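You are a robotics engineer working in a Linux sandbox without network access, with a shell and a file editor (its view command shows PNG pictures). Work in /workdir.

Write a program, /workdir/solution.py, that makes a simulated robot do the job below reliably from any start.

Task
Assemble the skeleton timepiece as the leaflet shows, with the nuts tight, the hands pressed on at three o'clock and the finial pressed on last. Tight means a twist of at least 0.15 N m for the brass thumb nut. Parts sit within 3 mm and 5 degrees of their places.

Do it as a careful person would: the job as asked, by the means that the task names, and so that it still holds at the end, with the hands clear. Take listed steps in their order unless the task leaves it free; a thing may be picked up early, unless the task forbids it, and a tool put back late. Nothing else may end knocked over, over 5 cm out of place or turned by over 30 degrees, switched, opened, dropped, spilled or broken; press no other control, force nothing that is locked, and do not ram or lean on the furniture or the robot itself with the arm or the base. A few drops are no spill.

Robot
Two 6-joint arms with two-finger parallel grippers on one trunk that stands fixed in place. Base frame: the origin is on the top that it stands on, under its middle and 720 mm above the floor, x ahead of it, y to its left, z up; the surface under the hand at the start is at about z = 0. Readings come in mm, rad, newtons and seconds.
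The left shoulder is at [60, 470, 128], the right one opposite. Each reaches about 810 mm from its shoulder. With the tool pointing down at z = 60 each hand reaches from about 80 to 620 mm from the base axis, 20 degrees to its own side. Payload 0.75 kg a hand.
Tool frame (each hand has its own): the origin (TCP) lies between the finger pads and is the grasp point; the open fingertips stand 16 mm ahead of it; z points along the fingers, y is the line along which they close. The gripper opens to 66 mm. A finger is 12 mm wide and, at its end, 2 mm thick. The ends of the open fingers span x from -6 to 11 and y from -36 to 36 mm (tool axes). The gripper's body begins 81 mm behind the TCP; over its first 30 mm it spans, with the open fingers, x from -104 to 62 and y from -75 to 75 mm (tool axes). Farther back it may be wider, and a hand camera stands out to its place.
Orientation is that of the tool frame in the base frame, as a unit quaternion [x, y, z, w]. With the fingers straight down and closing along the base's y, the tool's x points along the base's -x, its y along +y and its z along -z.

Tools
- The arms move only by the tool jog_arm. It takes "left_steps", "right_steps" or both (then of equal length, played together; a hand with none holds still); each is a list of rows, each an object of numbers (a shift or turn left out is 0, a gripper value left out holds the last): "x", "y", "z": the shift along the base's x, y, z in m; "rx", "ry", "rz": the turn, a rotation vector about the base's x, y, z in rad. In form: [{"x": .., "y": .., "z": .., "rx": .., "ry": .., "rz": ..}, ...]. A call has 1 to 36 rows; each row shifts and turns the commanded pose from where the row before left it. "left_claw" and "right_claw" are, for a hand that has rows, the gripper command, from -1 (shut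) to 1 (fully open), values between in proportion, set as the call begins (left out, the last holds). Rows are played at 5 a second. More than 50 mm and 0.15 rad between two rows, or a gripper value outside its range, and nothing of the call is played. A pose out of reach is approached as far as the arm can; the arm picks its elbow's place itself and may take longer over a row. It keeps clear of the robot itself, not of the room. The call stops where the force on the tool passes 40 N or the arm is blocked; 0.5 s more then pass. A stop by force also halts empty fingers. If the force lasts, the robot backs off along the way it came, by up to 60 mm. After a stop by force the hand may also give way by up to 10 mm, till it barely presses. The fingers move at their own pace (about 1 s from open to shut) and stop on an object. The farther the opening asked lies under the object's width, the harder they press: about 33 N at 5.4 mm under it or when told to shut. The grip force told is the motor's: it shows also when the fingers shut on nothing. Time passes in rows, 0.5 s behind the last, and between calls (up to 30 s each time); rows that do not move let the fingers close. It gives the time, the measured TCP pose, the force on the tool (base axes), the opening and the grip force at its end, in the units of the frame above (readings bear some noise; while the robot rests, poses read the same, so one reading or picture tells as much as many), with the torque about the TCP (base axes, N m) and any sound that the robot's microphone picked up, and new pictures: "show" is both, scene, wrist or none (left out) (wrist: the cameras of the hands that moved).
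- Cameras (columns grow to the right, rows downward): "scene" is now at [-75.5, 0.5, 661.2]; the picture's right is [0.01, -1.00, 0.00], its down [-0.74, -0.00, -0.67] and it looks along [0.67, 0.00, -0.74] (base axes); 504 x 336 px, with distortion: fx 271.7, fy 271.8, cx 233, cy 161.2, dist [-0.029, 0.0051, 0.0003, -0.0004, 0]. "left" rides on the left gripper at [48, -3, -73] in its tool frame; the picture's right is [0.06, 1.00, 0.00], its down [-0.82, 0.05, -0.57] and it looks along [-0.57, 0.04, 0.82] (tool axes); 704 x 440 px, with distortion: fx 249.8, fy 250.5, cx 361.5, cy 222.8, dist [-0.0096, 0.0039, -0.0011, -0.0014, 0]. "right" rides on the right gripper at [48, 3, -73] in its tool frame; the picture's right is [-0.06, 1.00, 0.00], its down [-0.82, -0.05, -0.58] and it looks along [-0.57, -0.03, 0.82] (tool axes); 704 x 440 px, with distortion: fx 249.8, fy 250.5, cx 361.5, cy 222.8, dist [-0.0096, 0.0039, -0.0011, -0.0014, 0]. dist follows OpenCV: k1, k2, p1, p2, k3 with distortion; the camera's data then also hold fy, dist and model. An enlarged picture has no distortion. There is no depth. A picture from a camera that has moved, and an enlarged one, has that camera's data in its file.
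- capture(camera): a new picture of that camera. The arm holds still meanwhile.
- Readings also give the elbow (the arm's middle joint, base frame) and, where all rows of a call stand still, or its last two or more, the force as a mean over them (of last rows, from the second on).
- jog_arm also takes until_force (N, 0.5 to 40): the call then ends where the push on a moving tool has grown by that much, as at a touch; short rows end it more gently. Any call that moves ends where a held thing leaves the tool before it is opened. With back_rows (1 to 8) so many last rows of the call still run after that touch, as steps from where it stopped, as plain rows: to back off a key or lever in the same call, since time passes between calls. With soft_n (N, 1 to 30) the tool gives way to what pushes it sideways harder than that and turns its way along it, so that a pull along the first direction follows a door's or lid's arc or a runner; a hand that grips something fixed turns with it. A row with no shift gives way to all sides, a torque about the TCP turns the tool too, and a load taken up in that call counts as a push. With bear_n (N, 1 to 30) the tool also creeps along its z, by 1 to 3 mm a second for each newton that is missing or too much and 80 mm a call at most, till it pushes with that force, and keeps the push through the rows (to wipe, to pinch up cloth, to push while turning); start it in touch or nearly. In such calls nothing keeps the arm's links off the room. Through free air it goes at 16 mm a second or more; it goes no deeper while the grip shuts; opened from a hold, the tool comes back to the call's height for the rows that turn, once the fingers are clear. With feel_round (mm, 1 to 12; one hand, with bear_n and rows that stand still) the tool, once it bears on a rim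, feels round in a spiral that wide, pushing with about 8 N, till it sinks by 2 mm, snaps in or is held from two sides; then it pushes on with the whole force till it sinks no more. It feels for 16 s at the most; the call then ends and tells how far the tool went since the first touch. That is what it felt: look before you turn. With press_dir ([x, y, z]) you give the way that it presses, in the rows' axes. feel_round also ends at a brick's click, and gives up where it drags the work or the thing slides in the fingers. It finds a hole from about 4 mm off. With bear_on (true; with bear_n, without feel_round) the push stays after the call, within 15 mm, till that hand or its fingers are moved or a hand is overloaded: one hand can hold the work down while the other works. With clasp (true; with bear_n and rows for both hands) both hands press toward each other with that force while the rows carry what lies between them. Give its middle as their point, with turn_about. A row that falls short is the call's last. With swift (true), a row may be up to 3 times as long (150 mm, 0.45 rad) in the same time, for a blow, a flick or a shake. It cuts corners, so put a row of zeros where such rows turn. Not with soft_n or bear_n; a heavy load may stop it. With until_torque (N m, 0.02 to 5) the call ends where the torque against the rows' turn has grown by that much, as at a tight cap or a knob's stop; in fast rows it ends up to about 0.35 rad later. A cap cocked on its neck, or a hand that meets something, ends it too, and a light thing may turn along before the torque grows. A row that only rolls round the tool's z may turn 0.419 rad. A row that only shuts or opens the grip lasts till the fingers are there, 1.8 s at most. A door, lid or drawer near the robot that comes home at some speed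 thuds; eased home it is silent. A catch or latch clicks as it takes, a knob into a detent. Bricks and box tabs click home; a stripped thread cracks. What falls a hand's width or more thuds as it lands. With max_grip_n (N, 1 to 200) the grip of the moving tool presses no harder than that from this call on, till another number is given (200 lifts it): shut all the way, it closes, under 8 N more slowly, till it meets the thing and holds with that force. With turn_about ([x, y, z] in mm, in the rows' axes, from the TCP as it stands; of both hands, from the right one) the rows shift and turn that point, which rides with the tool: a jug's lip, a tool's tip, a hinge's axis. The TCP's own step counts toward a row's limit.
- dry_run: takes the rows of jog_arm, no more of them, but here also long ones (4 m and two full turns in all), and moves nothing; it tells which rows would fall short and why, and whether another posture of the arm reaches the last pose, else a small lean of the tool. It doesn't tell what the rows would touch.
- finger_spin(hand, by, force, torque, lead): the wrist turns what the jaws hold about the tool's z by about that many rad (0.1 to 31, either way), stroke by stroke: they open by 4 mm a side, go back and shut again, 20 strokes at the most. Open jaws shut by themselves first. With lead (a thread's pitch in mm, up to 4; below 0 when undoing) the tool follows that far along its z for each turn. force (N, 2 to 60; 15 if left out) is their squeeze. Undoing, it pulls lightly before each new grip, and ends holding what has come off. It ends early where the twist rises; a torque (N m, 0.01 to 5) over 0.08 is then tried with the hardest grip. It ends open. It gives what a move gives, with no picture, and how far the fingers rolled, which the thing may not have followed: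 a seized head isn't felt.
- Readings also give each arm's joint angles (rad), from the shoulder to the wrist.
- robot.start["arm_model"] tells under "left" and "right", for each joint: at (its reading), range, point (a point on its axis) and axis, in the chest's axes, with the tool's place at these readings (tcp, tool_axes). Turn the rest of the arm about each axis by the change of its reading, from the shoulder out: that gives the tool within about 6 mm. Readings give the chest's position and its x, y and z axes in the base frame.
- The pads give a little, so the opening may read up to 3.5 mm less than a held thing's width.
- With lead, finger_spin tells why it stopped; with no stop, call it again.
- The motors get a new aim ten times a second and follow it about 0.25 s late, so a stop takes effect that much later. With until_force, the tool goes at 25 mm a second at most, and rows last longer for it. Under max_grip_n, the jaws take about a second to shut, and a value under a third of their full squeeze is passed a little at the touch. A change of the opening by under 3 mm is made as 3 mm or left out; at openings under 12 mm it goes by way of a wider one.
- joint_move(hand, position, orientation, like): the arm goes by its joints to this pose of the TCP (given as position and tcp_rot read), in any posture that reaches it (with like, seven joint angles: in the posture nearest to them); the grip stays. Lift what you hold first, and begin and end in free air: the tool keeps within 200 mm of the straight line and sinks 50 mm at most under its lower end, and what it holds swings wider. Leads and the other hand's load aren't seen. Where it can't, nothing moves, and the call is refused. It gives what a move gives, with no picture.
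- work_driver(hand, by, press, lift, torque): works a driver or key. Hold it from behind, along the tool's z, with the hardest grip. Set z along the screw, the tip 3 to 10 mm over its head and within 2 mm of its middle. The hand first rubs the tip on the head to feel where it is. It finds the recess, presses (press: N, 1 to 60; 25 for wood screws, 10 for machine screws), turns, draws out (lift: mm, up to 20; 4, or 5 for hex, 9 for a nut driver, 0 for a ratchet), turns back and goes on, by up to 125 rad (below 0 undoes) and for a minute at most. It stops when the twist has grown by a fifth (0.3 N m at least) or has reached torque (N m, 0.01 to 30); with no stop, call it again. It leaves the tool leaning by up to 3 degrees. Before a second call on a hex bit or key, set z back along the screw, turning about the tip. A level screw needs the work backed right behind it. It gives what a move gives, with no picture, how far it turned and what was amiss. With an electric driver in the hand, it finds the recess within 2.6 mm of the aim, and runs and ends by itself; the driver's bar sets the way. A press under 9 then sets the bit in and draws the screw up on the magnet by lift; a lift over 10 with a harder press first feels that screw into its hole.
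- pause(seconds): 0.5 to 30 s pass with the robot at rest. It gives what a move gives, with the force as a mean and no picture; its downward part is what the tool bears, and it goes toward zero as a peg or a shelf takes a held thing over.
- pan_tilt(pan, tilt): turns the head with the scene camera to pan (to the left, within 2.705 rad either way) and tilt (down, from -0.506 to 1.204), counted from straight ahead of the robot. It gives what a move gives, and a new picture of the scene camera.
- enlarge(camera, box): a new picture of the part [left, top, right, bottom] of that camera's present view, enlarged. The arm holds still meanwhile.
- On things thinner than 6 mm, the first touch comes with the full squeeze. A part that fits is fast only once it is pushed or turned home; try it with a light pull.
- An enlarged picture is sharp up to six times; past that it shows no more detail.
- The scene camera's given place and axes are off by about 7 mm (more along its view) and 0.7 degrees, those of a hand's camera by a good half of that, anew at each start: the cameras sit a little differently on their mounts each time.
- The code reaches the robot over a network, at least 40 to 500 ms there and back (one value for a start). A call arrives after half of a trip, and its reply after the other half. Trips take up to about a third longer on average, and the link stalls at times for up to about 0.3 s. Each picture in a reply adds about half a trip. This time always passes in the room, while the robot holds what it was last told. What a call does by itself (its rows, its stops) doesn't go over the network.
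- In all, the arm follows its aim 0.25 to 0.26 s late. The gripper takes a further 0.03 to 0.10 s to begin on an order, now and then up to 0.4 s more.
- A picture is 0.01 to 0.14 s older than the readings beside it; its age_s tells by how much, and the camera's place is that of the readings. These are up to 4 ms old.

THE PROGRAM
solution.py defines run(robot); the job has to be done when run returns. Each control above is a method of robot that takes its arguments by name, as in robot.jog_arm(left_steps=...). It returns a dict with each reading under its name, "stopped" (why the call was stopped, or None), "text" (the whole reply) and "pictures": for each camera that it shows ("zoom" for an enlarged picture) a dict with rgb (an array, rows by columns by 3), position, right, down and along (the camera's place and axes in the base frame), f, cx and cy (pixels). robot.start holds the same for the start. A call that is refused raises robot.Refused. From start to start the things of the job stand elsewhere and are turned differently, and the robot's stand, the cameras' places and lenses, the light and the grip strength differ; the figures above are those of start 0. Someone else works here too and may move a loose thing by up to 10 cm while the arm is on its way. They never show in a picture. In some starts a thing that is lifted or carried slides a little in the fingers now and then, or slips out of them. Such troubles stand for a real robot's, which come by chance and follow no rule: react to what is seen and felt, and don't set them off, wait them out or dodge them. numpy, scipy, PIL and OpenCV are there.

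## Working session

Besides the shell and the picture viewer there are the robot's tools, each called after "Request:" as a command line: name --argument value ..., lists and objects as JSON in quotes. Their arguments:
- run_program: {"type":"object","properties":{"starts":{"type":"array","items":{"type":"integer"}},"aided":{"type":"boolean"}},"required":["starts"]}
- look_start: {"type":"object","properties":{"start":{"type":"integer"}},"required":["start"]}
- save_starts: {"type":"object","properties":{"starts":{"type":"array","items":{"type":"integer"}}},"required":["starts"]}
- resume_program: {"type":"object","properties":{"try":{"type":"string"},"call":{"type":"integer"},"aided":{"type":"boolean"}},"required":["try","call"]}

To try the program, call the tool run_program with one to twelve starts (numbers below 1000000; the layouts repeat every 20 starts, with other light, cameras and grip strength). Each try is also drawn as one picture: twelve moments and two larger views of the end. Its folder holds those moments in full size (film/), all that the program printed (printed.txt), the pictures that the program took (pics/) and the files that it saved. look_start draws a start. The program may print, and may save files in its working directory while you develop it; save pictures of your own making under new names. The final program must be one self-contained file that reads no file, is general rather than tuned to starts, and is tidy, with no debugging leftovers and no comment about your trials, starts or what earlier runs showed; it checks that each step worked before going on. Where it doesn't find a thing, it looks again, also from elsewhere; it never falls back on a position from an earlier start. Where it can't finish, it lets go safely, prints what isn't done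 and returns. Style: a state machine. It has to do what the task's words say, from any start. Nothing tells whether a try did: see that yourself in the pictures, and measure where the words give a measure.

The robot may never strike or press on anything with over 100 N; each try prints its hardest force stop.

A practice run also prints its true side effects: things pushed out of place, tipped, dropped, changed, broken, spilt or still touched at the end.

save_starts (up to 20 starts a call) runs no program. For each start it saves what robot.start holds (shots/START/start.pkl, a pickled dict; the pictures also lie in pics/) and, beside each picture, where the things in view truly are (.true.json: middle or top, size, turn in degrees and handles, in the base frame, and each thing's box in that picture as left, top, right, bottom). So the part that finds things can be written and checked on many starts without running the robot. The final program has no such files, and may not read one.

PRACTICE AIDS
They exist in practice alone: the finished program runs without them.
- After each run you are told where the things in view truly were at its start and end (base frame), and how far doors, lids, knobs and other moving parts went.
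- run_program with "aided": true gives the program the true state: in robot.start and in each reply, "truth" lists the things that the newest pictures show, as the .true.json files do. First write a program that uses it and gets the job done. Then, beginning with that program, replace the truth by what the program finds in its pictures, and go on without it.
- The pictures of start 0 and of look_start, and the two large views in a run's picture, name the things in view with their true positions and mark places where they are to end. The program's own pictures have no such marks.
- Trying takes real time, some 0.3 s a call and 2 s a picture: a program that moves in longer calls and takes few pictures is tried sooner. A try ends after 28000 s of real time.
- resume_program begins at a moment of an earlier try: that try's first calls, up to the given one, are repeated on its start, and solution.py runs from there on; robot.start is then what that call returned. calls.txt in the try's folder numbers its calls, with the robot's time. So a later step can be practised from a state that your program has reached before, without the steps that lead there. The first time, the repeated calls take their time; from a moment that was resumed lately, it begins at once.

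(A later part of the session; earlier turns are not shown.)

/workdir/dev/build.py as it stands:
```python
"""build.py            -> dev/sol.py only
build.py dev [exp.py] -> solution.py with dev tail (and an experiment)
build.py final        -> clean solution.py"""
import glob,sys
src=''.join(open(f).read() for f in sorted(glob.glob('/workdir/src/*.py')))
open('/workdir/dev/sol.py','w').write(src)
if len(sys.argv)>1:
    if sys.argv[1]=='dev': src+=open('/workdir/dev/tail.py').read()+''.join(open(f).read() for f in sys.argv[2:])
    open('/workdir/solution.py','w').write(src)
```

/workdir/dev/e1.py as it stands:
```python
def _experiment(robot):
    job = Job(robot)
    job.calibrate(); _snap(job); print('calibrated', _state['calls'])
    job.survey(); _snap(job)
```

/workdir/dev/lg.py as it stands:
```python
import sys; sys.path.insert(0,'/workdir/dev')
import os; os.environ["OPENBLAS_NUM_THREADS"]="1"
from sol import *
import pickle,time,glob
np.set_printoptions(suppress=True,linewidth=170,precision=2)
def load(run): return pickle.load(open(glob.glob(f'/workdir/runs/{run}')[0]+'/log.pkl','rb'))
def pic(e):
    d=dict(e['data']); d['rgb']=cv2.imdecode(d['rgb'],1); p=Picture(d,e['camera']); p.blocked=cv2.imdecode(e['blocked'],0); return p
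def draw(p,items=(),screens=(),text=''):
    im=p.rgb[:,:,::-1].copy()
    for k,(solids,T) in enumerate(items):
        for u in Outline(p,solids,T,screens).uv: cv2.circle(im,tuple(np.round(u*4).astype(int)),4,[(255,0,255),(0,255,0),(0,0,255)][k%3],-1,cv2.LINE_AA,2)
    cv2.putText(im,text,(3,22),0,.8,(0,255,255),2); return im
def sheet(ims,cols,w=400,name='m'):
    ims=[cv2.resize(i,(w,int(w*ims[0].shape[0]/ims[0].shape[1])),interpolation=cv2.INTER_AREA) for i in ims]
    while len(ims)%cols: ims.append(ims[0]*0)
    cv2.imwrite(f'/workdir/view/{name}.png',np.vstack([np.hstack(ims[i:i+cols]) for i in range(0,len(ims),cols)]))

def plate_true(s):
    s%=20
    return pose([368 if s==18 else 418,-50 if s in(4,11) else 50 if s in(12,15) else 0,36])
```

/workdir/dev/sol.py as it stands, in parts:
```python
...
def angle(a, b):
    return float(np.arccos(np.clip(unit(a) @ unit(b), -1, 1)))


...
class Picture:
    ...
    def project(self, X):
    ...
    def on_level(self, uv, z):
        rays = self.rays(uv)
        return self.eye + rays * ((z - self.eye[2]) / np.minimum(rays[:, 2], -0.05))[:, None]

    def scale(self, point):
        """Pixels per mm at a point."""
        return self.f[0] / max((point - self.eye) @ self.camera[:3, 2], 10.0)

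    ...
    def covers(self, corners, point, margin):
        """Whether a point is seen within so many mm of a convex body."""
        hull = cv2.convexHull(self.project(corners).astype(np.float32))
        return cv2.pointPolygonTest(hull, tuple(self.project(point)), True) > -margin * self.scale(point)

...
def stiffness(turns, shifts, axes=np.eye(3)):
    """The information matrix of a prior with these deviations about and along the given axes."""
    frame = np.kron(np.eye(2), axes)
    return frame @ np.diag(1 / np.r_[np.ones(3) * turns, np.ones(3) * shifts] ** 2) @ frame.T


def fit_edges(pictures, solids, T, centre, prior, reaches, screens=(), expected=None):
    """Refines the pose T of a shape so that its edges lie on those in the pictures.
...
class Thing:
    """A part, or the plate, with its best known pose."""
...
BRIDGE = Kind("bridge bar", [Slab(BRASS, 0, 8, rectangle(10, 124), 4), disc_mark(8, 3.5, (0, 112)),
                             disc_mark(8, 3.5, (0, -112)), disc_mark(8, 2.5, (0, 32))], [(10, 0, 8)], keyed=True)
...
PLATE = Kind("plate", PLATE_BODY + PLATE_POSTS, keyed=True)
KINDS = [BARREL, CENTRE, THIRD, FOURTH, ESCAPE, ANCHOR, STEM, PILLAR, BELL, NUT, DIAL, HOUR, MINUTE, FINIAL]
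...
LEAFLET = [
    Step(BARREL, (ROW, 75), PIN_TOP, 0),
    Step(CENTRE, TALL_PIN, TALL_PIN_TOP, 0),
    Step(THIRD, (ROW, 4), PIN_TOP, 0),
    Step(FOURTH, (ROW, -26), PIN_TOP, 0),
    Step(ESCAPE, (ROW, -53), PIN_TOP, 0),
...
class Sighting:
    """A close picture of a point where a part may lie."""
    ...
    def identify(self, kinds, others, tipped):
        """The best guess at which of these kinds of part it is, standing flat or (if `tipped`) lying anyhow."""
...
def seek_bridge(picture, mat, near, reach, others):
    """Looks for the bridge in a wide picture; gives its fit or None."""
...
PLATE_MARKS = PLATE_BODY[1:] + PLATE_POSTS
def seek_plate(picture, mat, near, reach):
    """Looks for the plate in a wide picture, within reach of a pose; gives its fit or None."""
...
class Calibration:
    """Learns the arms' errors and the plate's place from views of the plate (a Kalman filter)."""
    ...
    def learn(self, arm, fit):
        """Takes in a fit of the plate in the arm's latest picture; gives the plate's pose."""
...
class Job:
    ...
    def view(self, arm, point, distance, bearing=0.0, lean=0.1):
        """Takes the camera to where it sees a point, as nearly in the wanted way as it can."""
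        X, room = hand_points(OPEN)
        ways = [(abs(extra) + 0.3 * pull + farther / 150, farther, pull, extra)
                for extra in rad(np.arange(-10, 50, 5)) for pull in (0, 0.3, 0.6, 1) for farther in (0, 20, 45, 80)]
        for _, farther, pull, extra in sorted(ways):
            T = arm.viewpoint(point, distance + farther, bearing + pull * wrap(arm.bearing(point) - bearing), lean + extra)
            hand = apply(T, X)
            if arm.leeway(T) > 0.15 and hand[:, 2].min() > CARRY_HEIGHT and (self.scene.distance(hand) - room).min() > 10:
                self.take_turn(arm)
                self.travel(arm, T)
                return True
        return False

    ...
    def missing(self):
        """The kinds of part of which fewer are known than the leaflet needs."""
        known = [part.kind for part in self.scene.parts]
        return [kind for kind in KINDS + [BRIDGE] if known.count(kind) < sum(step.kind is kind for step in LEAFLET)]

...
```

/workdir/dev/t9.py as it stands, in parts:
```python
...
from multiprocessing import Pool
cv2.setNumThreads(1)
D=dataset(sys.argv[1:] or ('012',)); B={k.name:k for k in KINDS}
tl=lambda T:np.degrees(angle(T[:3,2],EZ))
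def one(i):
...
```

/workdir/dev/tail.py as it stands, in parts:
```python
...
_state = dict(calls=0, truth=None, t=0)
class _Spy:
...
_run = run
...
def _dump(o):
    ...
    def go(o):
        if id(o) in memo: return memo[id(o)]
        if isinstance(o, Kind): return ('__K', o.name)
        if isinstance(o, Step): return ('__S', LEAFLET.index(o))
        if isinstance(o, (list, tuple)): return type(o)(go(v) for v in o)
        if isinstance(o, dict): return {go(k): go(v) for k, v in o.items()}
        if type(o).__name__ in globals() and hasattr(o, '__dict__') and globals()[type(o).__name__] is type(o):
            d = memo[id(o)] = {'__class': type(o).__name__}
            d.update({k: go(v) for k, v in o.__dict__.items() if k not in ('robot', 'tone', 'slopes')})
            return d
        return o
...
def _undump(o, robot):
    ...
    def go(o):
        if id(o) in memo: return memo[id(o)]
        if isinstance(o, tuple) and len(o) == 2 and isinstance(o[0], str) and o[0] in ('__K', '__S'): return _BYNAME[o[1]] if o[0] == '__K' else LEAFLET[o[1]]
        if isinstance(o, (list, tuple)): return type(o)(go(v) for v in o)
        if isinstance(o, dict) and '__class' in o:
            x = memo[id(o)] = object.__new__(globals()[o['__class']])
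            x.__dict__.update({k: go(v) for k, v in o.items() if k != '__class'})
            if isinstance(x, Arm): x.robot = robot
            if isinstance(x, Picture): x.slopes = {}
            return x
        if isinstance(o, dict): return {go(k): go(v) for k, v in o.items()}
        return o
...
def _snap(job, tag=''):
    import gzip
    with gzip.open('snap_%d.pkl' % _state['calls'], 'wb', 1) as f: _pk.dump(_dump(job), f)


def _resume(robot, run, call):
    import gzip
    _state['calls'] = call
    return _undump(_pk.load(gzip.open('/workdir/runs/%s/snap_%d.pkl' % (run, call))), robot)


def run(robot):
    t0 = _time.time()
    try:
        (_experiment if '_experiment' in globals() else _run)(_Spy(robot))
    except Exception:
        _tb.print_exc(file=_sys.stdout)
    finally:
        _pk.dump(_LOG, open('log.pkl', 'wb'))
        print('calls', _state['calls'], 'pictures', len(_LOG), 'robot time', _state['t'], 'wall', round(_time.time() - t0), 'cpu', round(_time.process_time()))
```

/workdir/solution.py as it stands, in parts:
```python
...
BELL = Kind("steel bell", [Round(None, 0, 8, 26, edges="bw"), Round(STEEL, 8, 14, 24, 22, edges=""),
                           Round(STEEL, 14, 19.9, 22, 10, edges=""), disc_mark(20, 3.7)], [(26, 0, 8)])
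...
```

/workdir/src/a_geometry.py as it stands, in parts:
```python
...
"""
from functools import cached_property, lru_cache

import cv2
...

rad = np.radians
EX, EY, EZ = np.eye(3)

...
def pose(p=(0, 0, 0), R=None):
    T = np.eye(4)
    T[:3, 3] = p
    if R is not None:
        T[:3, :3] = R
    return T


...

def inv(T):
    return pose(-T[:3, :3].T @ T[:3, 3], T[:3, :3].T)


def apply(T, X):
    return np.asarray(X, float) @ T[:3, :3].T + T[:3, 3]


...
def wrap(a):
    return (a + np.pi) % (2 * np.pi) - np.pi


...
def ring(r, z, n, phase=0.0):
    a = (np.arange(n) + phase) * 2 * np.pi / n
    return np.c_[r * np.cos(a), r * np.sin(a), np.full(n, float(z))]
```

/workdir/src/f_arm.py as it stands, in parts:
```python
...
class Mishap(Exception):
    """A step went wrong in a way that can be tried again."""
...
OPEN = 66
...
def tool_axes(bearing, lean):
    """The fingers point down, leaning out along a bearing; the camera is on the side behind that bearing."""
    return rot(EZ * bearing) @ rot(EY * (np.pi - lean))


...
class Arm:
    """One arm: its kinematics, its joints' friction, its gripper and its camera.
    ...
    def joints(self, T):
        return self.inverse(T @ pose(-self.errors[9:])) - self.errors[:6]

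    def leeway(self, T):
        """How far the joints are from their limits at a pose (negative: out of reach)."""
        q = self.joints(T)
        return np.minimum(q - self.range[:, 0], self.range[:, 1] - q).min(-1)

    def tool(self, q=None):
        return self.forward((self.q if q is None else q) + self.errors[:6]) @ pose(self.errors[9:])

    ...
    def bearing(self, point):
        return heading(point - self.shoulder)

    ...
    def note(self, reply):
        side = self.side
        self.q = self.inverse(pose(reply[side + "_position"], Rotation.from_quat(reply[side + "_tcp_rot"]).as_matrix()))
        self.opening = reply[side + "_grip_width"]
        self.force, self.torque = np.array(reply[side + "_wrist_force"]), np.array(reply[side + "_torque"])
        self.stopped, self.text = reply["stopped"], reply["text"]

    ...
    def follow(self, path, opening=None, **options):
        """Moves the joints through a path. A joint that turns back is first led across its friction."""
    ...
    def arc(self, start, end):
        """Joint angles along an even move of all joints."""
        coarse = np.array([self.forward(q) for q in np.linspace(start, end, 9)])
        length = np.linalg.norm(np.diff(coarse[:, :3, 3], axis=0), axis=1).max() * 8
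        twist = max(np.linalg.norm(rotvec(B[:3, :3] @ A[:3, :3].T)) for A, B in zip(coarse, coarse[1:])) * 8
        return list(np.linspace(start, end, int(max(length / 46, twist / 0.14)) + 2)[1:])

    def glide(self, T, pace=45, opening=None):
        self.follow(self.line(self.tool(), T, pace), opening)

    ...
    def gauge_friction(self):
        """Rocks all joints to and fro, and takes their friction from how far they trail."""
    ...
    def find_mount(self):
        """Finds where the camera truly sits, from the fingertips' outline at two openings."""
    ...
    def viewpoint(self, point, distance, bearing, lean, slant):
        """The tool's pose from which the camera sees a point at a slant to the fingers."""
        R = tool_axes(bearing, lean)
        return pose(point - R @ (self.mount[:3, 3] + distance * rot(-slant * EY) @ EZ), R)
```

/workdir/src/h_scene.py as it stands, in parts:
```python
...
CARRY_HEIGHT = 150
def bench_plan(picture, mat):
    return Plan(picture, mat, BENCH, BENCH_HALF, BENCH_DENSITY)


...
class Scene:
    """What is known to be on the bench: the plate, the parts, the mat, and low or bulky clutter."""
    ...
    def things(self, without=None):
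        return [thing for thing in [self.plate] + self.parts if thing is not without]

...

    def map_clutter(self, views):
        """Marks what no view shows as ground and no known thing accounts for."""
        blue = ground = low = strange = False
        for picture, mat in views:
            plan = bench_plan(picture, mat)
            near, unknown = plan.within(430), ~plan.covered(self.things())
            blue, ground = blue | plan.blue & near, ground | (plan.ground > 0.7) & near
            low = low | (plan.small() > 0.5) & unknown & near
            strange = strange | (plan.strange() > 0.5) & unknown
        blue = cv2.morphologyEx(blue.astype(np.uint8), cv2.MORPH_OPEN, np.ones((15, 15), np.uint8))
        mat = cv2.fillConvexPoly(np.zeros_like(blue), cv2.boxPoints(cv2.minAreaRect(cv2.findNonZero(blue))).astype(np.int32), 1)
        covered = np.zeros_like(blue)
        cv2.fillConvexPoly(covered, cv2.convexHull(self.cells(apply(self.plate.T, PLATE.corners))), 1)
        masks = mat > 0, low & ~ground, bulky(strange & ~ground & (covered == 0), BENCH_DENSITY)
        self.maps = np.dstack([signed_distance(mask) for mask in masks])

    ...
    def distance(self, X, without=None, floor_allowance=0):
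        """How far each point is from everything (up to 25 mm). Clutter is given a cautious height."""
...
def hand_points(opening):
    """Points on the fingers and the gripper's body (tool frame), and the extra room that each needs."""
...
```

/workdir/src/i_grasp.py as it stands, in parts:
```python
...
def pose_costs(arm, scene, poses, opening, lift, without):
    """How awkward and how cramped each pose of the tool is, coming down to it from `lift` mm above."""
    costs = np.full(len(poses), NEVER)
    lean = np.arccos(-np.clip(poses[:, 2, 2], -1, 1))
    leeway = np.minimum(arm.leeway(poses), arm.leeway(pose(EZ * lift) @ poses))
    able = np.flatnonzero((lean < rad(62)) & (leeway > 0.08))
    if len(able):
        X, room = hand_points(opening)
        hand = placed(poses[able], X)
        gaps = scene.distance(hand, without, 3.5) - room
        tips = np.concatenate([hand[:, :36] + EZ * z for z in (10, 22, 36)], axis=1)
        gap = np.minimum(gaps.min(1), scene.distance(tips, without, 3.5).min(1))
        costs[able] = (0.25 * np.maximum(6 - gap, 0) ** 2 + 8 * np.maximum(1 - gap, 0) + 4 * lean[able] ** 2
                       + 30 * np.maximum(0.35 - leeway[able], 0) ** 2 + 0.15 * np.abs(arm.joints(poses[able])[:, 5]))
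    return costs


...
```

```bash
cd /workdir && python - <<'EOF'
import re
s=open('src/a_geometry.py').read()
s=s.replace("from functools import cached_property, lru_cache\n","from enum import Enum, auto\nfrom functools import cached_property, lru_cache\n")
s=s.replace("rad = np.radians\n","cv2.setNumThreads(1)\nrad = np.radians\n")
s=s.replace('''def inv(T):''','''def raised(T, height):
    return pose(EZ * height) @ T


def inv(T):''')
open('src/a_geometry.py','w').write(s)
s=open('src/i_grasp.py').read()
s=s.replace("pose(EZ * lift) @ poses","raised(poses, lift)")
open('src/i_grasp.py','w').write(s)
EOF
cat > src/j_scout.py <<'EOF'
# ------------------------------------------------------- getting about, looking

# Views of the plate for the left arm (mirrored for the right): place on the plate, distance, bearing, lean.
PLATE_VIEWS = [((0, 0), 330, 0, 10), ((0, 60), 230, -50, 15), ((0, 0), 250, -70, 30), ((0, -30), 200, -20, 35),
               ((0, 60), 280, -150, 0), ((0, 40), 330, 40, 5), ((-20, 30), 170, -60, 25), ((0, 30), 260, -10, 15),
               ((0, 20), 300, -40, 5), ((0, 50), 220, 20, 20)]
CELLS = [(200, 130), (350, 130), (500, 130), (500, 380), (350, 380), (200, 380)]


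class Scout:
    """Moves the arms about above the bench, and keeps the scene up to date with their cameras."""

    def __init__(self, robot):
        self.arms = [Arm(robot, "left"), Arm(robot, "right")]
        self.calibration = Calibration(self.arms)
        self.scene = Scene()
        self.false_leads = []

    @staticmethod
    def rest(arm):
        point = arm.shoulder * [1, 0.85, 0] + [220, 0, 260]
        T = pose(point, tool_axes(arm.bearing(point), 0))
        if np.linalg.norm(arm.tool()[:3, 3] - point) > 40:
            arm.travel(T)

    def travel(self, arm, T, opening=None):
        """Takes one arm to a pose, with the other out of its way."""
        self.rest(self.arms[1 - self.arms.index(arm)])
        arm.travel(T, opening)

    def nearest_arm(self, point):
        return min(self.arms, key=lambda arm: np.linalg.norm(arm.shoulder - point))

    def view(self, arm, point, distance, bearing=0.0, lean=0.1, slant=0.17):
        """Takes the camera to where it sees a point, as nearly in the wanted way as it can."""
        X, room = hand_points(OPEN)
        ways = [(abs(extra) + 0.3 * pull + farther / 150, farther, pull, extra)
                for extra in rad(np.arange(-10, 50, 5)) for pull in (0, 0.3, 0.6, 1) for farther in (0, 20, 45, 80)]
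        for _, farther, pull, extra in sorted(ways):
            T = arm.viewpoint(point, distance + farther, bearing + pull * wrap(arm.bearing(point) - bearing), lean + extra, slant)
            hand = apply(T, X)
            if arm.leeway(T) > 0.15 and hand[:, 2].min() > CARRY_HEIGHT and (self.scene.distance(hand) - room).min() > 10:
                self.travel(arm, T, OPEN)
                return True
        return False

    # The plate

    def sight_plate(self, arm, view, reach):
        """Looks at the plate in one way, and learns from it if it shows well."""
        (x, y), distance, bearing, lean = view
        if not self.view(arm, apply(self.scene.plate.T, [x, -arm.sign * y, 20]), distance, -arm.sign * rad(bearing), rad(lean)):
            return False
        mounted = [part for part in self.scene.parts if part.mounted]
        fit = seek_plate(arm.picture(), arm.mat, self.scene.plate.T, reach)
        if fit is None:
            return False
        shift = fit.T @ inv(self.scene.plate.T)
        screens = [(part.kind.solids, shift @ part.T) for part in mounted]
        picture = arm.picture(apply(fit.T, PLATE.corners))
        fit = fit_edges([picture], PLATE_MARKS, fit.T, np.zeros(3), stiffness(0.02, 5), (6, 4, 3, 2, 2), screens)
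        if fit.support < 0.7:
            return False
        self.scene.move_plate(self.calibration.learn(arm, fit))
        return True

    def calibrate(self, arm):
        arm.find_mount()
        good = 0
        for view in PLATE_VIEWS:
            good += self.sight_plate(arm, view, 40 if good else 150)
            if good == 6:
                break
        if good < 3:
            raise Mishap("the plate was not made out")
        arm.gauge_friction()

    # The parts

    def missing(self):
        """The kinds of part of which fewer are known than the leaflet needs."""
        known = [part.kind for part in self.scene.parts]
        return [kind for kind in KINDS + [BRIDGE] if known.count(kind) < sum(step.kind is kind for step in LEAFLET)]

    def accept(self, guess):
        """Notes a guessed part, unless there are enough of its kind or its place is taken."""
        middle = apply(guess.T, guess.kind.centre)
        taken = [part.middle for part in self.scene.parts] + [point for kind, point in self.false_leads if kind is guess.kind]
        if guess.kind in self.missing() and all(np.linalg.norm(middle - point) > 9 for point in taken):
            self.scene.parts.append(Thing(guess.kind, guess.T))
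            return True
        return False

    def examine(self, points, bearing):
        """Takes a close look at each point (given with the picture that showed it) while parts are missing."""
        doubts, tried = [], []
        for seen_in, point in points:
            known = any(seen_in.covers(apply(part.T, part.kind.corners), point, 4) for part in self.scene.parts)
            arm = self.nearest_arm(point)
            if known or any(np.linalg.norm(point - other) < 12 for other in tried) or set(self.missing()) <= {BRIDGE}:
                continue
            tried.append(point)
            if self.view(arm, point, 220, bearing, slant=0.45):
                sighting = Sighting(arm.picture(point + ring(52, 0, 8)), arm.mat, point)
                guess = sighting.identify(KINDS, self.scene.things(), False)
                if not (guess and guess.trust > 0.66 and self.accept(guess)):
                    doubts.append(sighting)
        return doubts

    def resolve(self, doubts):
        """Tries the missing kinds, in any posture, on close looks that showed no part standing flat."""
        guesses = [sighting.identify([kind], self.scene.things(), True) for kind in self.missing() if kind is not BRIDGE
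                   for sighting in doubts if not self.scene.accounts_for(sighting)]
        for guess in sorted(filter(None, guesses), key=lambda guess: -guess.trust):
            if guess.trust > 0.55:
                self.accept(guess)

    def sweep(self, points, bearing=0.0):
        """Looks down on these points, then closely at what stands out there; gives the wide pictures."""
        views, doubts, faint = [], [], []
        for arm in self.arms:
            spots = []
            for point in points:
                if self.nearest_arm(point) is arm and self.view(arm, point, 330, bearing):
                    picture = arm.picture()
                    views.append((picture, arm.mat))
                    if BRIDGE in self.missing():
                        fit = seek_bridge(picture, arm.mat, pose(point), 200, self.scene.things())
                        if fit and fit.support > 0.6:
                            self.scene.parts.append(Thing(BRIDGE, fit.T))
                    spots += [(strength, picture, picture.on_level(picture.project(spot), 24)[0])
                              for spot, strength in bench_plan(picture, arm.mat).spots(self.scene.things(), 385)]
            doubts += self.examine([spot[1:] for spot in spots if spot[0] > 0.6], bearing)
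            faint += [spot for spot in spots if spot[0] <= 0.6]
        self.resolve(doubts)
        self.resolve(self.examine([spot[1:] for spot in sorted(faint, key=lambda spot: -spot[0])[:6]], bearing))
        return views

    def survey(self, bearing=0.0):
        points = [np.array([x, side * y, 20.0]) for side in (1, -1) for x, y in CELLS]
        self.scene.map_clutter(self.sweep(points, bearing))


EOF
python - <<'EOF'
s=open('/workdir/src/f_arm.py').read()
s=s.replace('''    def glide(self, T, pace=45, opening=None):''','''    def travel(self, T, opening=None):
        """Swings the arm to a pose, never lower on the way than a straight line would be."""
        path = self.arc(self.q, self.joints(T))
        poses = np.array([self.tool(q) for q in path])
        poses[:, 2, 3] = np.maximum(poses[:, 2, 3], np.linspace(self.tool()[2, 3], T[2, 3], len(path) + 1)[1:])
        self.follow([high if leeway > 0 else q for q, high, leeway in zip(path, self.joints(poses), self.leeway(poses))], opening)

    def glide(self, T, pace=45, opening=None):''')
open('/workdir/src/f_arm.py','w').write(s)
s=open('/workdir/src/h_scene.py').read()
s=s.replace('''    def map_clutter(self, views):''','''    def move_plate(self, T):
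        shift = T @ inv(self.plate.T)
        for thing in [self.plate] + [part for part in self.parts if part.mounted]:
            thing.T = shift @ thing.T

    def accounts_for(self, sighting):
        return any(sighting.picture.covers(apply(part.T, part.kind.corners), sighting.point, 2) for part in self.parts)

    def map_clutter(self, views):''')
open('/workdir/src/h_scene.py','w').write(s)
EOF
cat > src/z_job.py <<'EOF'
# --------------------------------------------------------------------- job

class State(Enum):
    CALIBRATE, SURVEY, CHOOSE, DONE = (auto() for _ in range(4))


class Job:
    def __init__(self, robot):
        self.scout = Scout(robot)
        self.scene = self.scout.scene

    def run(self, state=State.CALIBRATE):
        while state is not State.DONE:
            state = getattr(self, state.name.lower())()

    def calibrate(self):
        for arm in self.scout.arms:
            self.scout.rest(arm)
        for arm in self.scout.arms:
            self.scout.calibrate(arm)
        return State.SURVEY

    def survey(self):
        self.scout.survey()
        return State.CHOOSE

    def choose(self):
        print("missing", [kind.name for kind in self.scout.missing()], "parts", len(self.scene.parts))
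        return State.DONE


def run(robot):
    Job(robot).run()
EOF
python - <<'EOF'
s=open('/workdir/dev/tail.py').read()
s=s.replace('''def run(robot):
    t0 = _time.time()
    try:
        (_experiment if '_experiment' in globals() else _run)(_Spy(robot))''','''def _snapping(name):
    f = getattr(Job, name, None)
    def g(self):
        _snap(self); _state['state'] = name
        open('snaps.txt', 'a').write('%d %s %s\\n' % (_state['calls'], name, getattr(self, 'done', '')))
        return f(self)
    if f: setattr(Job, name, g)


for _n in ('choose', 'align', 'screw', 'press'): _snapping(_n)


def _job(robot):
    """The job and state of the snapshot named in dev/resume.txt."""
    run, call = open('/workdir/dev/resume.txt').read().split()[:2]
    job = Job.__new__(Job); job.__dict__.update(getattr(Job, '_defaults', {})); job.__dict__.update(_resume(robot, run, int(call)).__dict__)
    name = [l.split()[1] for l in open('/workdir/runs/%s/snaps.txt' % run) if l.split()[0] == call][-1]
    for arm in job.scout.arms:
        if arm.side + '_position' in robot.start: arm.note(robot.start)
    return job, State[name.upper()]


def _main(robot):
    if '_experiment' in globals(): return _experiment(robot)
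    if robot.start.get('t', 0) > 0.5:
        job, state = _job(robot); job.run(state)
    else: _run(robot)


def run(robot):
    t0 = _time.time()
    try:
        _main(_Spy(robot))''')
s=s.replace("if isinstance(o, Kind): return","if isinstance(o, Enum): return ('__E', o.name)\n        if isinstance(o, Kind): return")
s=s.replace("        if isinstance(o, tuple) and len(o) == 2 and isinstance(o[0], str) and o[0] in ('__K', '__S')","        if isinstance(o, tuple) and len(o) == 2 and isinstance(o[0], str) and o[0] == '__E': return State[o[1]]\n        if isinstance(o, tuple) and len(o) == 2 and isinstance(o[0], str) and o[0] in ('__K', '__S')")
open('/workdir/dev/tail.py','w').write(s)
EOF
python dev/build.py dev && python -c "import solution"
```

```text
(no output)
```

Request:
run_program --starts '[1,2,3]' --aided true

```text
start 1: the program ran to its end; ended at 189 s after 138 calls; force stops 0; side effects: none; picture: runs/013_start1/film.png
truly, at the start (base frame, mm): mainspring barrel middle [540.0, 387.0, 30.0], turned 137.0 degrees; center wheel middle [380.0, 398.0, 22.0], turned 32.0 degrees; third wheel middle [410.0, 284.0, 32.0], turned -179.0 degrees; fourth wheel middle [479.0, 180.0, 32.0], turned -100.0 degrees; escape wheel middle [346.0, 265.0, 32.0], turned 38.0 degrees; pallet anchor middle [331.0, 197.0, 32.0], turned -90.0 degrees; brass pillar middle [306.0, 335.0, 33.0], turned -90.0 degrees; brass pillar middle [252.0, 167.0, 33.0], turned 29.0 degrees; bridge bar middle [281.0, 0.0, 24.0], turned -90.0 degrees; clock face middle [422.0, -353.0, 19.0], turned -101.0 degrees; bell stem middle [514.0, -77.0, 35.0], turned 4.0 degrees; steel bell middle [481.0, -270.0, 20.0], turned -90.0 degrees; brass thumb nut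 middle [271.0, -180.0, 17.0], turned 70.0 degrees; brass thumb nut middle [331.0, -242.0, 17.0], turned 33.0 degrees; brass thumb nut middle [316.0, -330.0, 17.0], turned -90.0 degrees; short hour pointer middle [406.0, -195.0, 15.0], turned -90.0 degrees
truly, at the end (base frame, mm): mainspring barrel middle [540.0, 387.0, 30.0], turned 137.0 degrees; center wheel middle [380.0, 398.0, 22.0], turned 32.0 degrees; third wheel middle [410.0, 284.0, 32.0], turned -179.0 degrees; brass pillar middle [306.0, 335.0, 33.0], turned -90.0 degrees; brass pillar middle [252.0, 167.0, 33.0], turned 29.0 degrees; bridge bar middle [281.0, 0.0, 24.0], turned -90.0 degrees; clock face middle [422.0, -353.0, 19.0], turned -101.0 degrees; steel bell middle [481.0, -270.0, 20.0], turned -90.0 degrees; brass thumb nut middle [271.0, -180.0, 17.0], turned 70.0 degrees; brass thumb nut middle [331.0, -242.0, 17.0], turned 33.0 degrees; brass thumb nut middle [316.0, -330.0, 17.0], turned -90.0 degrees; long minute pointer middle [368.0, -248.0, 15.0], turned -4.0 degrees; brass finial middle [499.0, -397.0, 6.0], turned -179.0 degrees; clock job board middle [366.0, 0.0, 12.0], turned -90.0 degrees; timepiece back plate middle [418.0, 0.0, 68.0], turned -90.0 degrees; folded orange t-shirt middle [93.0, 1.0, -189.0], turned 1.0 degrees
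missing ['pallet anchor', 'bell stem', 'finial'] parts 15
calls 138 pictures 68 robot time 188.7 wall 301 cpu 143

start 2: the program ran to its end; ended at 197 s after 137 calls; force stops 0; side effects: none; picture: runs/013_start2/film.png
truly, at the start (base frame, mm): mainspring barrel middle [520.0, 388.0, 32.0], turned -176.0 degrees; center wheel middle [386.0, 335.0, 32.0], turned -90.0 degrees; third wheel middle [492.0, 224.0, 32.0], turned 115.0 degrees; fourth wheel middle [411.0, 190.0, 32.0], turned -90.0 degrees; escape wheel middle [231.0, -35.0, 32.0], turned 26.0 degrees; pallet anchor middle [335.0, 205.0, 32.0], turned 50.0 degrees; brass pillar middle [298.0, 378.0, 33.0], turned 33.0 degrees; bridge bar middle [281.0, 0.0, 24.0], turned -90.0 degrees; clock face middle [382.0, -395.0, 15.0], turned -86.0 degrees; bell stem middle [511.0, -161.0, 35.0], turned -55.0 degrees; steel bell middle [481.0, -270.0, 20.0], turned -90.0 degrees; brass thumb nut middle [269.0, -177.0, 17.0], turned 93.0 degrees; brass thumb nut middle [321.0, -284.0, 17.0], turned 169.0 degrees; brass thumb nut middle [316.0, -330.0, 17.0], turned -90.0 degrees; short hour pointer middle [369.0, -195.0, 15.0], turned -143.0 degrees; long minute pointer middle [424.0, -329.0, 15.0], turned 73.0 degrees
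truly, at the end (base frame, mm): mainspring barrel middle [520.0, 388.0, 32.0], turned -176.0 degrees; center wheel middle [386.0, 335.0, 32.0], turned -90.0 degrees; third wheel middle [492.0, 224.0, 32.0], turned 115.0 degrees; fourth wheel middle [411.0, 190.0, 32.0], turned -90.0 degrees; escape wheel middle [231.0, -35.0, 32.0], turned 26.0 degrees; pallet anchor middle [335.0, 205.0, 32.0], turned 50.0 degrees; brass pillar middle [298.0, 378.0, 33.0], turned 33.0 degrees; brass pillar middle [190.0, 29.0, 23.0], turned 103.0 degrees; bridge bar middle [281.0, 0.0, 24.0], turned -90.0 degrees; bell stem middle [511.0, -161.0, 35.0], turned -55.0 degrees; steel bell middle [481.0, -270.0, 20.0], turned -90.0 degrees; short hour pointer middle [369.0, -195.0, 15.0], turned -143.0 degrees; long minute pointer middle [424.0, -329.0, 15.0], turned 73.0 degrees; clock job board middle [366.0, 0.0, 12.0], turned -90.0 degrees; timepiece back plate middle [418.0, 0.0, 68.0], turned -90.0 degrees; folded orange t-shirt middle [93.0, 1.0, -189.0], turned 1.0 degrees
missing ['bell stem'] parts 17
calls 137 pictures 67 robot time 196.5 wall 210 cpu 51

start 3: the program ran to its end; ended at 151 s after 123 calls; force stops 0; side effects: none; picture: runs/013_start3/film.png
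truly, at the start (base frame, mm): mainspring barrel middle [521.0, 343.0, 32.0], turned 81.0 degrees; center wheel middle [361.0, 331.0, 32.0], turned -102.0 degrees; third wheel middle [440.0, 265.0, 32.0], turned -180.0 degrees; fourth wheel middle [468.0, 183.0, 32.0], turned 139.0 degrees; escape wheel middle [234.0, 163.0, 32.0], turned -163.0 degrees; pallet anchor middle [346.0, 191.0, 32.0], turned 37.0 degrees; brass pillar middle [306.0, 335.0, 33.0], turned -90.0 degrees; brass pillar middle [211.0, 112.0, 33.0], turned 12.0 degrees; bridge bar middle [281.0, 0.0, 24.0], turned -90.0 degrees; clock face middle [412.0, -378.0, 18.0], turned 155.0 degrees; bell stem middle [448.0, -209.0, 35.0], turned 77.0 degrees; steel bell middle [481.0, -270.0, 20.0], turned -90.0 degrees; brass thumb nut middle [326.0, -190.0, 17.0], turned -90.0 degrees; brass thumb nut middle [326.0, -260.0, 17.0], turned -90.0 degrees; brass thumb nut middle [316.0, -330.0, 17.0], turned -90.0 degrees; short hour pointer middle [366.0, -209.0, 15.0], turned 63.0 degrees
truly, at the end (base frame, mm): mainspring barrel middle [521.0, 343.0, 32.0], turned 81.0 degrees; center wheel middle [361.0, 331.0, 32.0], turned -102.0 degrees; third wheel middle [440.0, 265.0, 32.0], turned -180.0 degrees; fourth wheel middle [468.0, 183.0, 32.0], turned 139.0 degrees; escape wheel middle [234.0, 163.0, 32.0], turned -163.0 degrees; brass pillar middle [306.0, 335.0, 33.0], turned -90.0 degrees; brass pillar middle [211.0, 112.0, 33.0], turned 12.0 degrees; bridge bar middle [281.0, 0.0, 24.0], turned -90.0 degrees; clock face middle [412.0, -378.0, 18.0], turned 155.0 degrees; bell stem middle [448.0, -209.0, 35.0], turned 77.0 degrees; steel bell middle [481.0, -270.0, 20.0], turned -90.0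 degrees; brass thumb nut middle [326.0, -190.0, 17.0], turned -90.0 degrees; brass thumb nut middle [326.0, -260.0, 17.0], turned -90.0 degrees; brass thumb nut middle [316.0, -330.0, 17.0], turned -90.0 degrees; short hour pointer middle [366.0, -209.0, 15.0], turned 63.0 degrees; long minute pointer middle [501.0, -404.0, 5.0], turned 143.0 degrees
missing [] parts 18
calls 123 pictures 61 robot time 150.9 wall 165 cpu 36
```

```bash
cd /workdir/dev && cat > v1.py <<'EOF'
"""v1.py RUN [tag] : sheet of pictures of a tag, with the final scene drawn"""
from lg import *
import gzip
def scene(run,call=None):
    fs=sorted(glob.glob('/workdir/runs/%s/snap_*'%run),key=lambda f:int(f.split('_')[-1][:-4]))
    f=fs[-1] if call is None else '/workdir/runs/%s/snap_%d.pkl'%(run,call)
    d=pickle.load(gzip.open(f))['scout']['scene']; B={k.name:k for k in KINDS+[BRIDGE]}
    sc=Scene(); sc.plate.T=d['plate']['T']; sc.maps=d['maps']
    for p in d['parts']: t=Thing(B[p['kind'][1]],p['T']); t.mounted=p['mounted']; sc.parts.append(t)
    return sc
if __name__=='__main__':
    run=sys.argv[1]; tag=sys.argv[2] if len(sys.argv)>2 else 'examine'; sc=scene(run)
    ims=[draw(pic(e),[(p.kind.solids,p.T) for p in sc.parts],text=str(i)) for i,e in enumerate(load(run)) if e['tag']==tag]
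    sheet(ims,6,320)
EOF
python v1.py 013_start1
```

```text
(no output)
```

View /workdir/view/m.png

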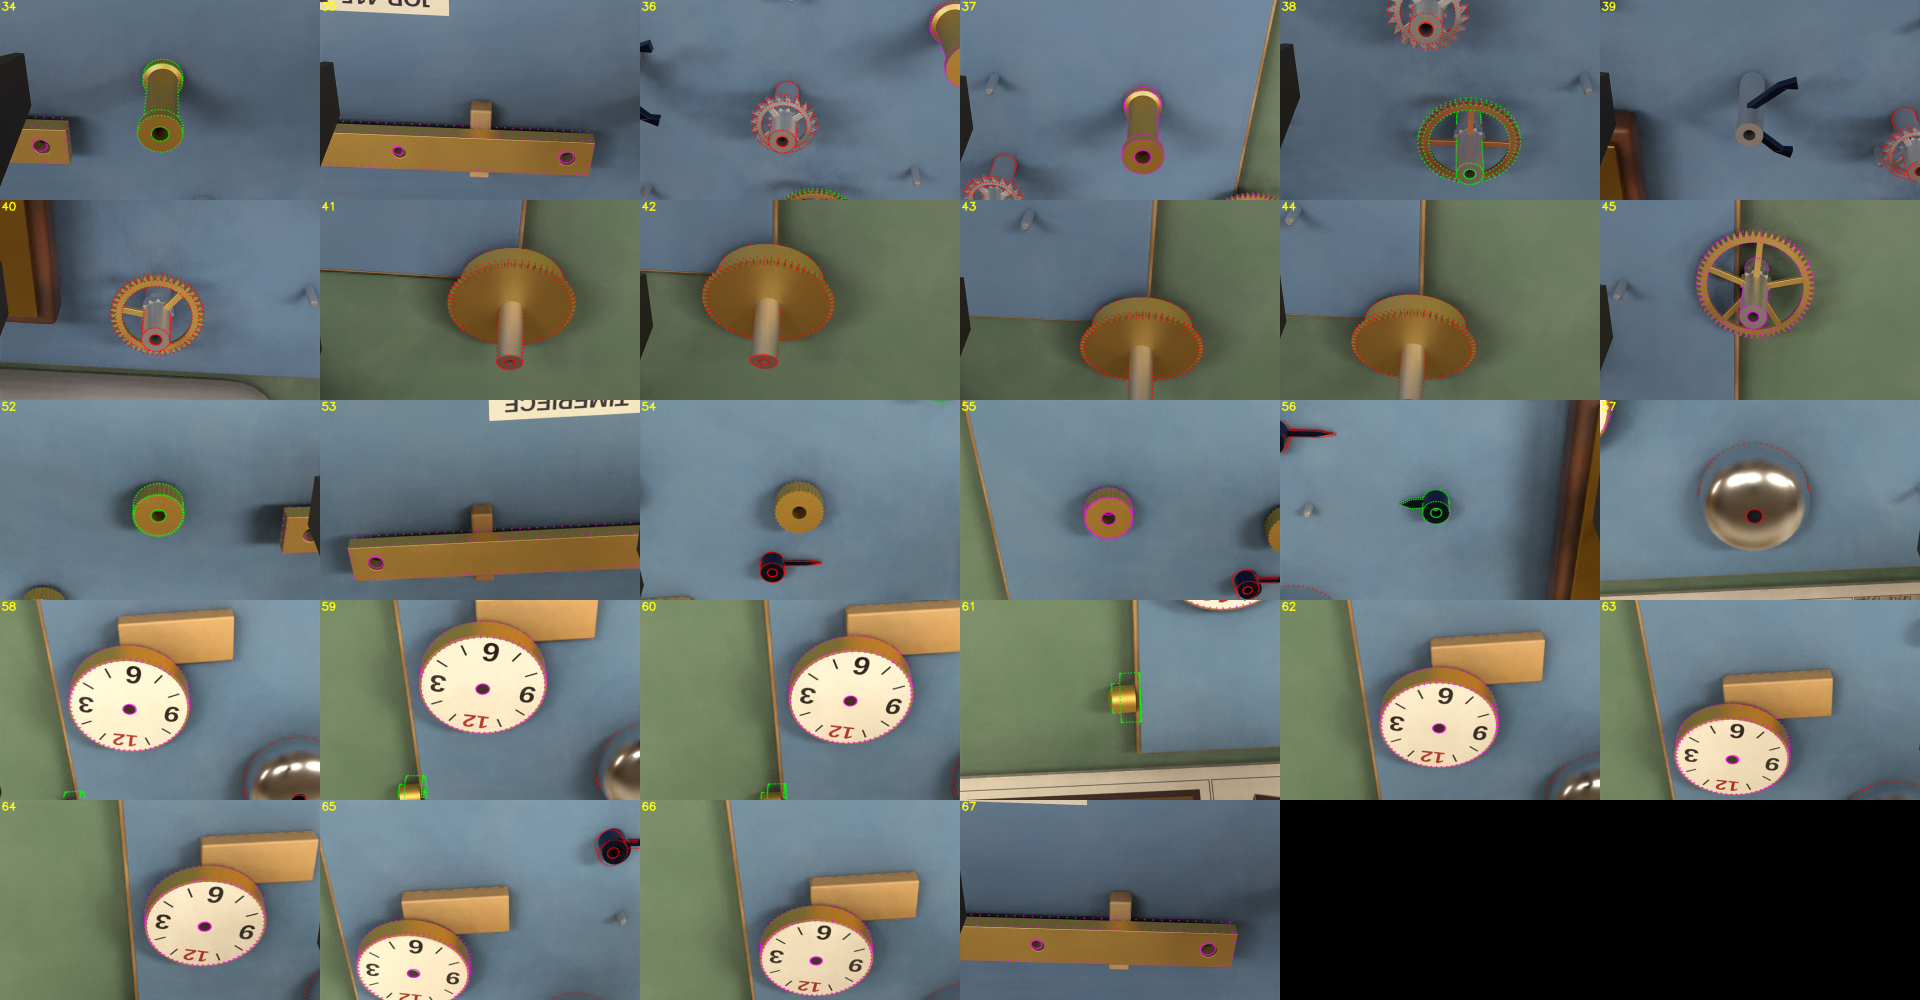

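```bash
cd /workdir/dev && cat > t13.py <<'EOF'
from v1 import *
ims=[]
for run in ('013_start1','013_start2','013_start3'):
    sc=scene(run); L=load(run)
    for i,e in enumerate(L):
        if e['tag']!='examine': continue
        pt=e['X'].mean(0); p=pic(e)
        b=[q for q in sc.parts if q.kind is BELL][0]
        if np.linalg.norm((b.middle-pt)[:2])<25 or (run[-1]=='1' and i in (39,61)) :
            im=draw(p,[(q.kind.solids,q.T) for q in sc.parts if q.kind is BELL]); u=p.project(pt)
            ims.append(cv2.resize(cv2.getRectSubPix(im,(300,300),tuple(u)),(600,600),interpolation=cv2.INTER_CUBIC)); print(run,i,b.T[:3,3],np.degrees(angle(b.T[:3,2],EZ)),p.eye,p.scale(pt))
sheet(ims,3,600)
EOF
python t13.py
```

```text
013_start1 39 [ 482.82 -270.64    8.98] 0.0814394562270125 [202.4  194.91 249.5 ] 4.7723546832789845
013_start1 57 [ 482.82 -270.64    8.98] 0.0814394562270125 [ 348.79 -270.31  249.87] 4.753961782923386
013_start1 61 [ 482.82 -270.64    8.98] 0.0814394562270125 [ 355.66 -397.39  243.1 ] 4.897983766342355
013_start2 54 [ 491.78 -264.67    8.81] 0.031615462293614977 [ 352.65 -264.79  250.07] 4.770428857637851
013_start3 55 [ 484.17 -270.55   10.5 ] 0.037401838031144136 [ 344.98 -268.67  242.48] 4.872638166411279
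```

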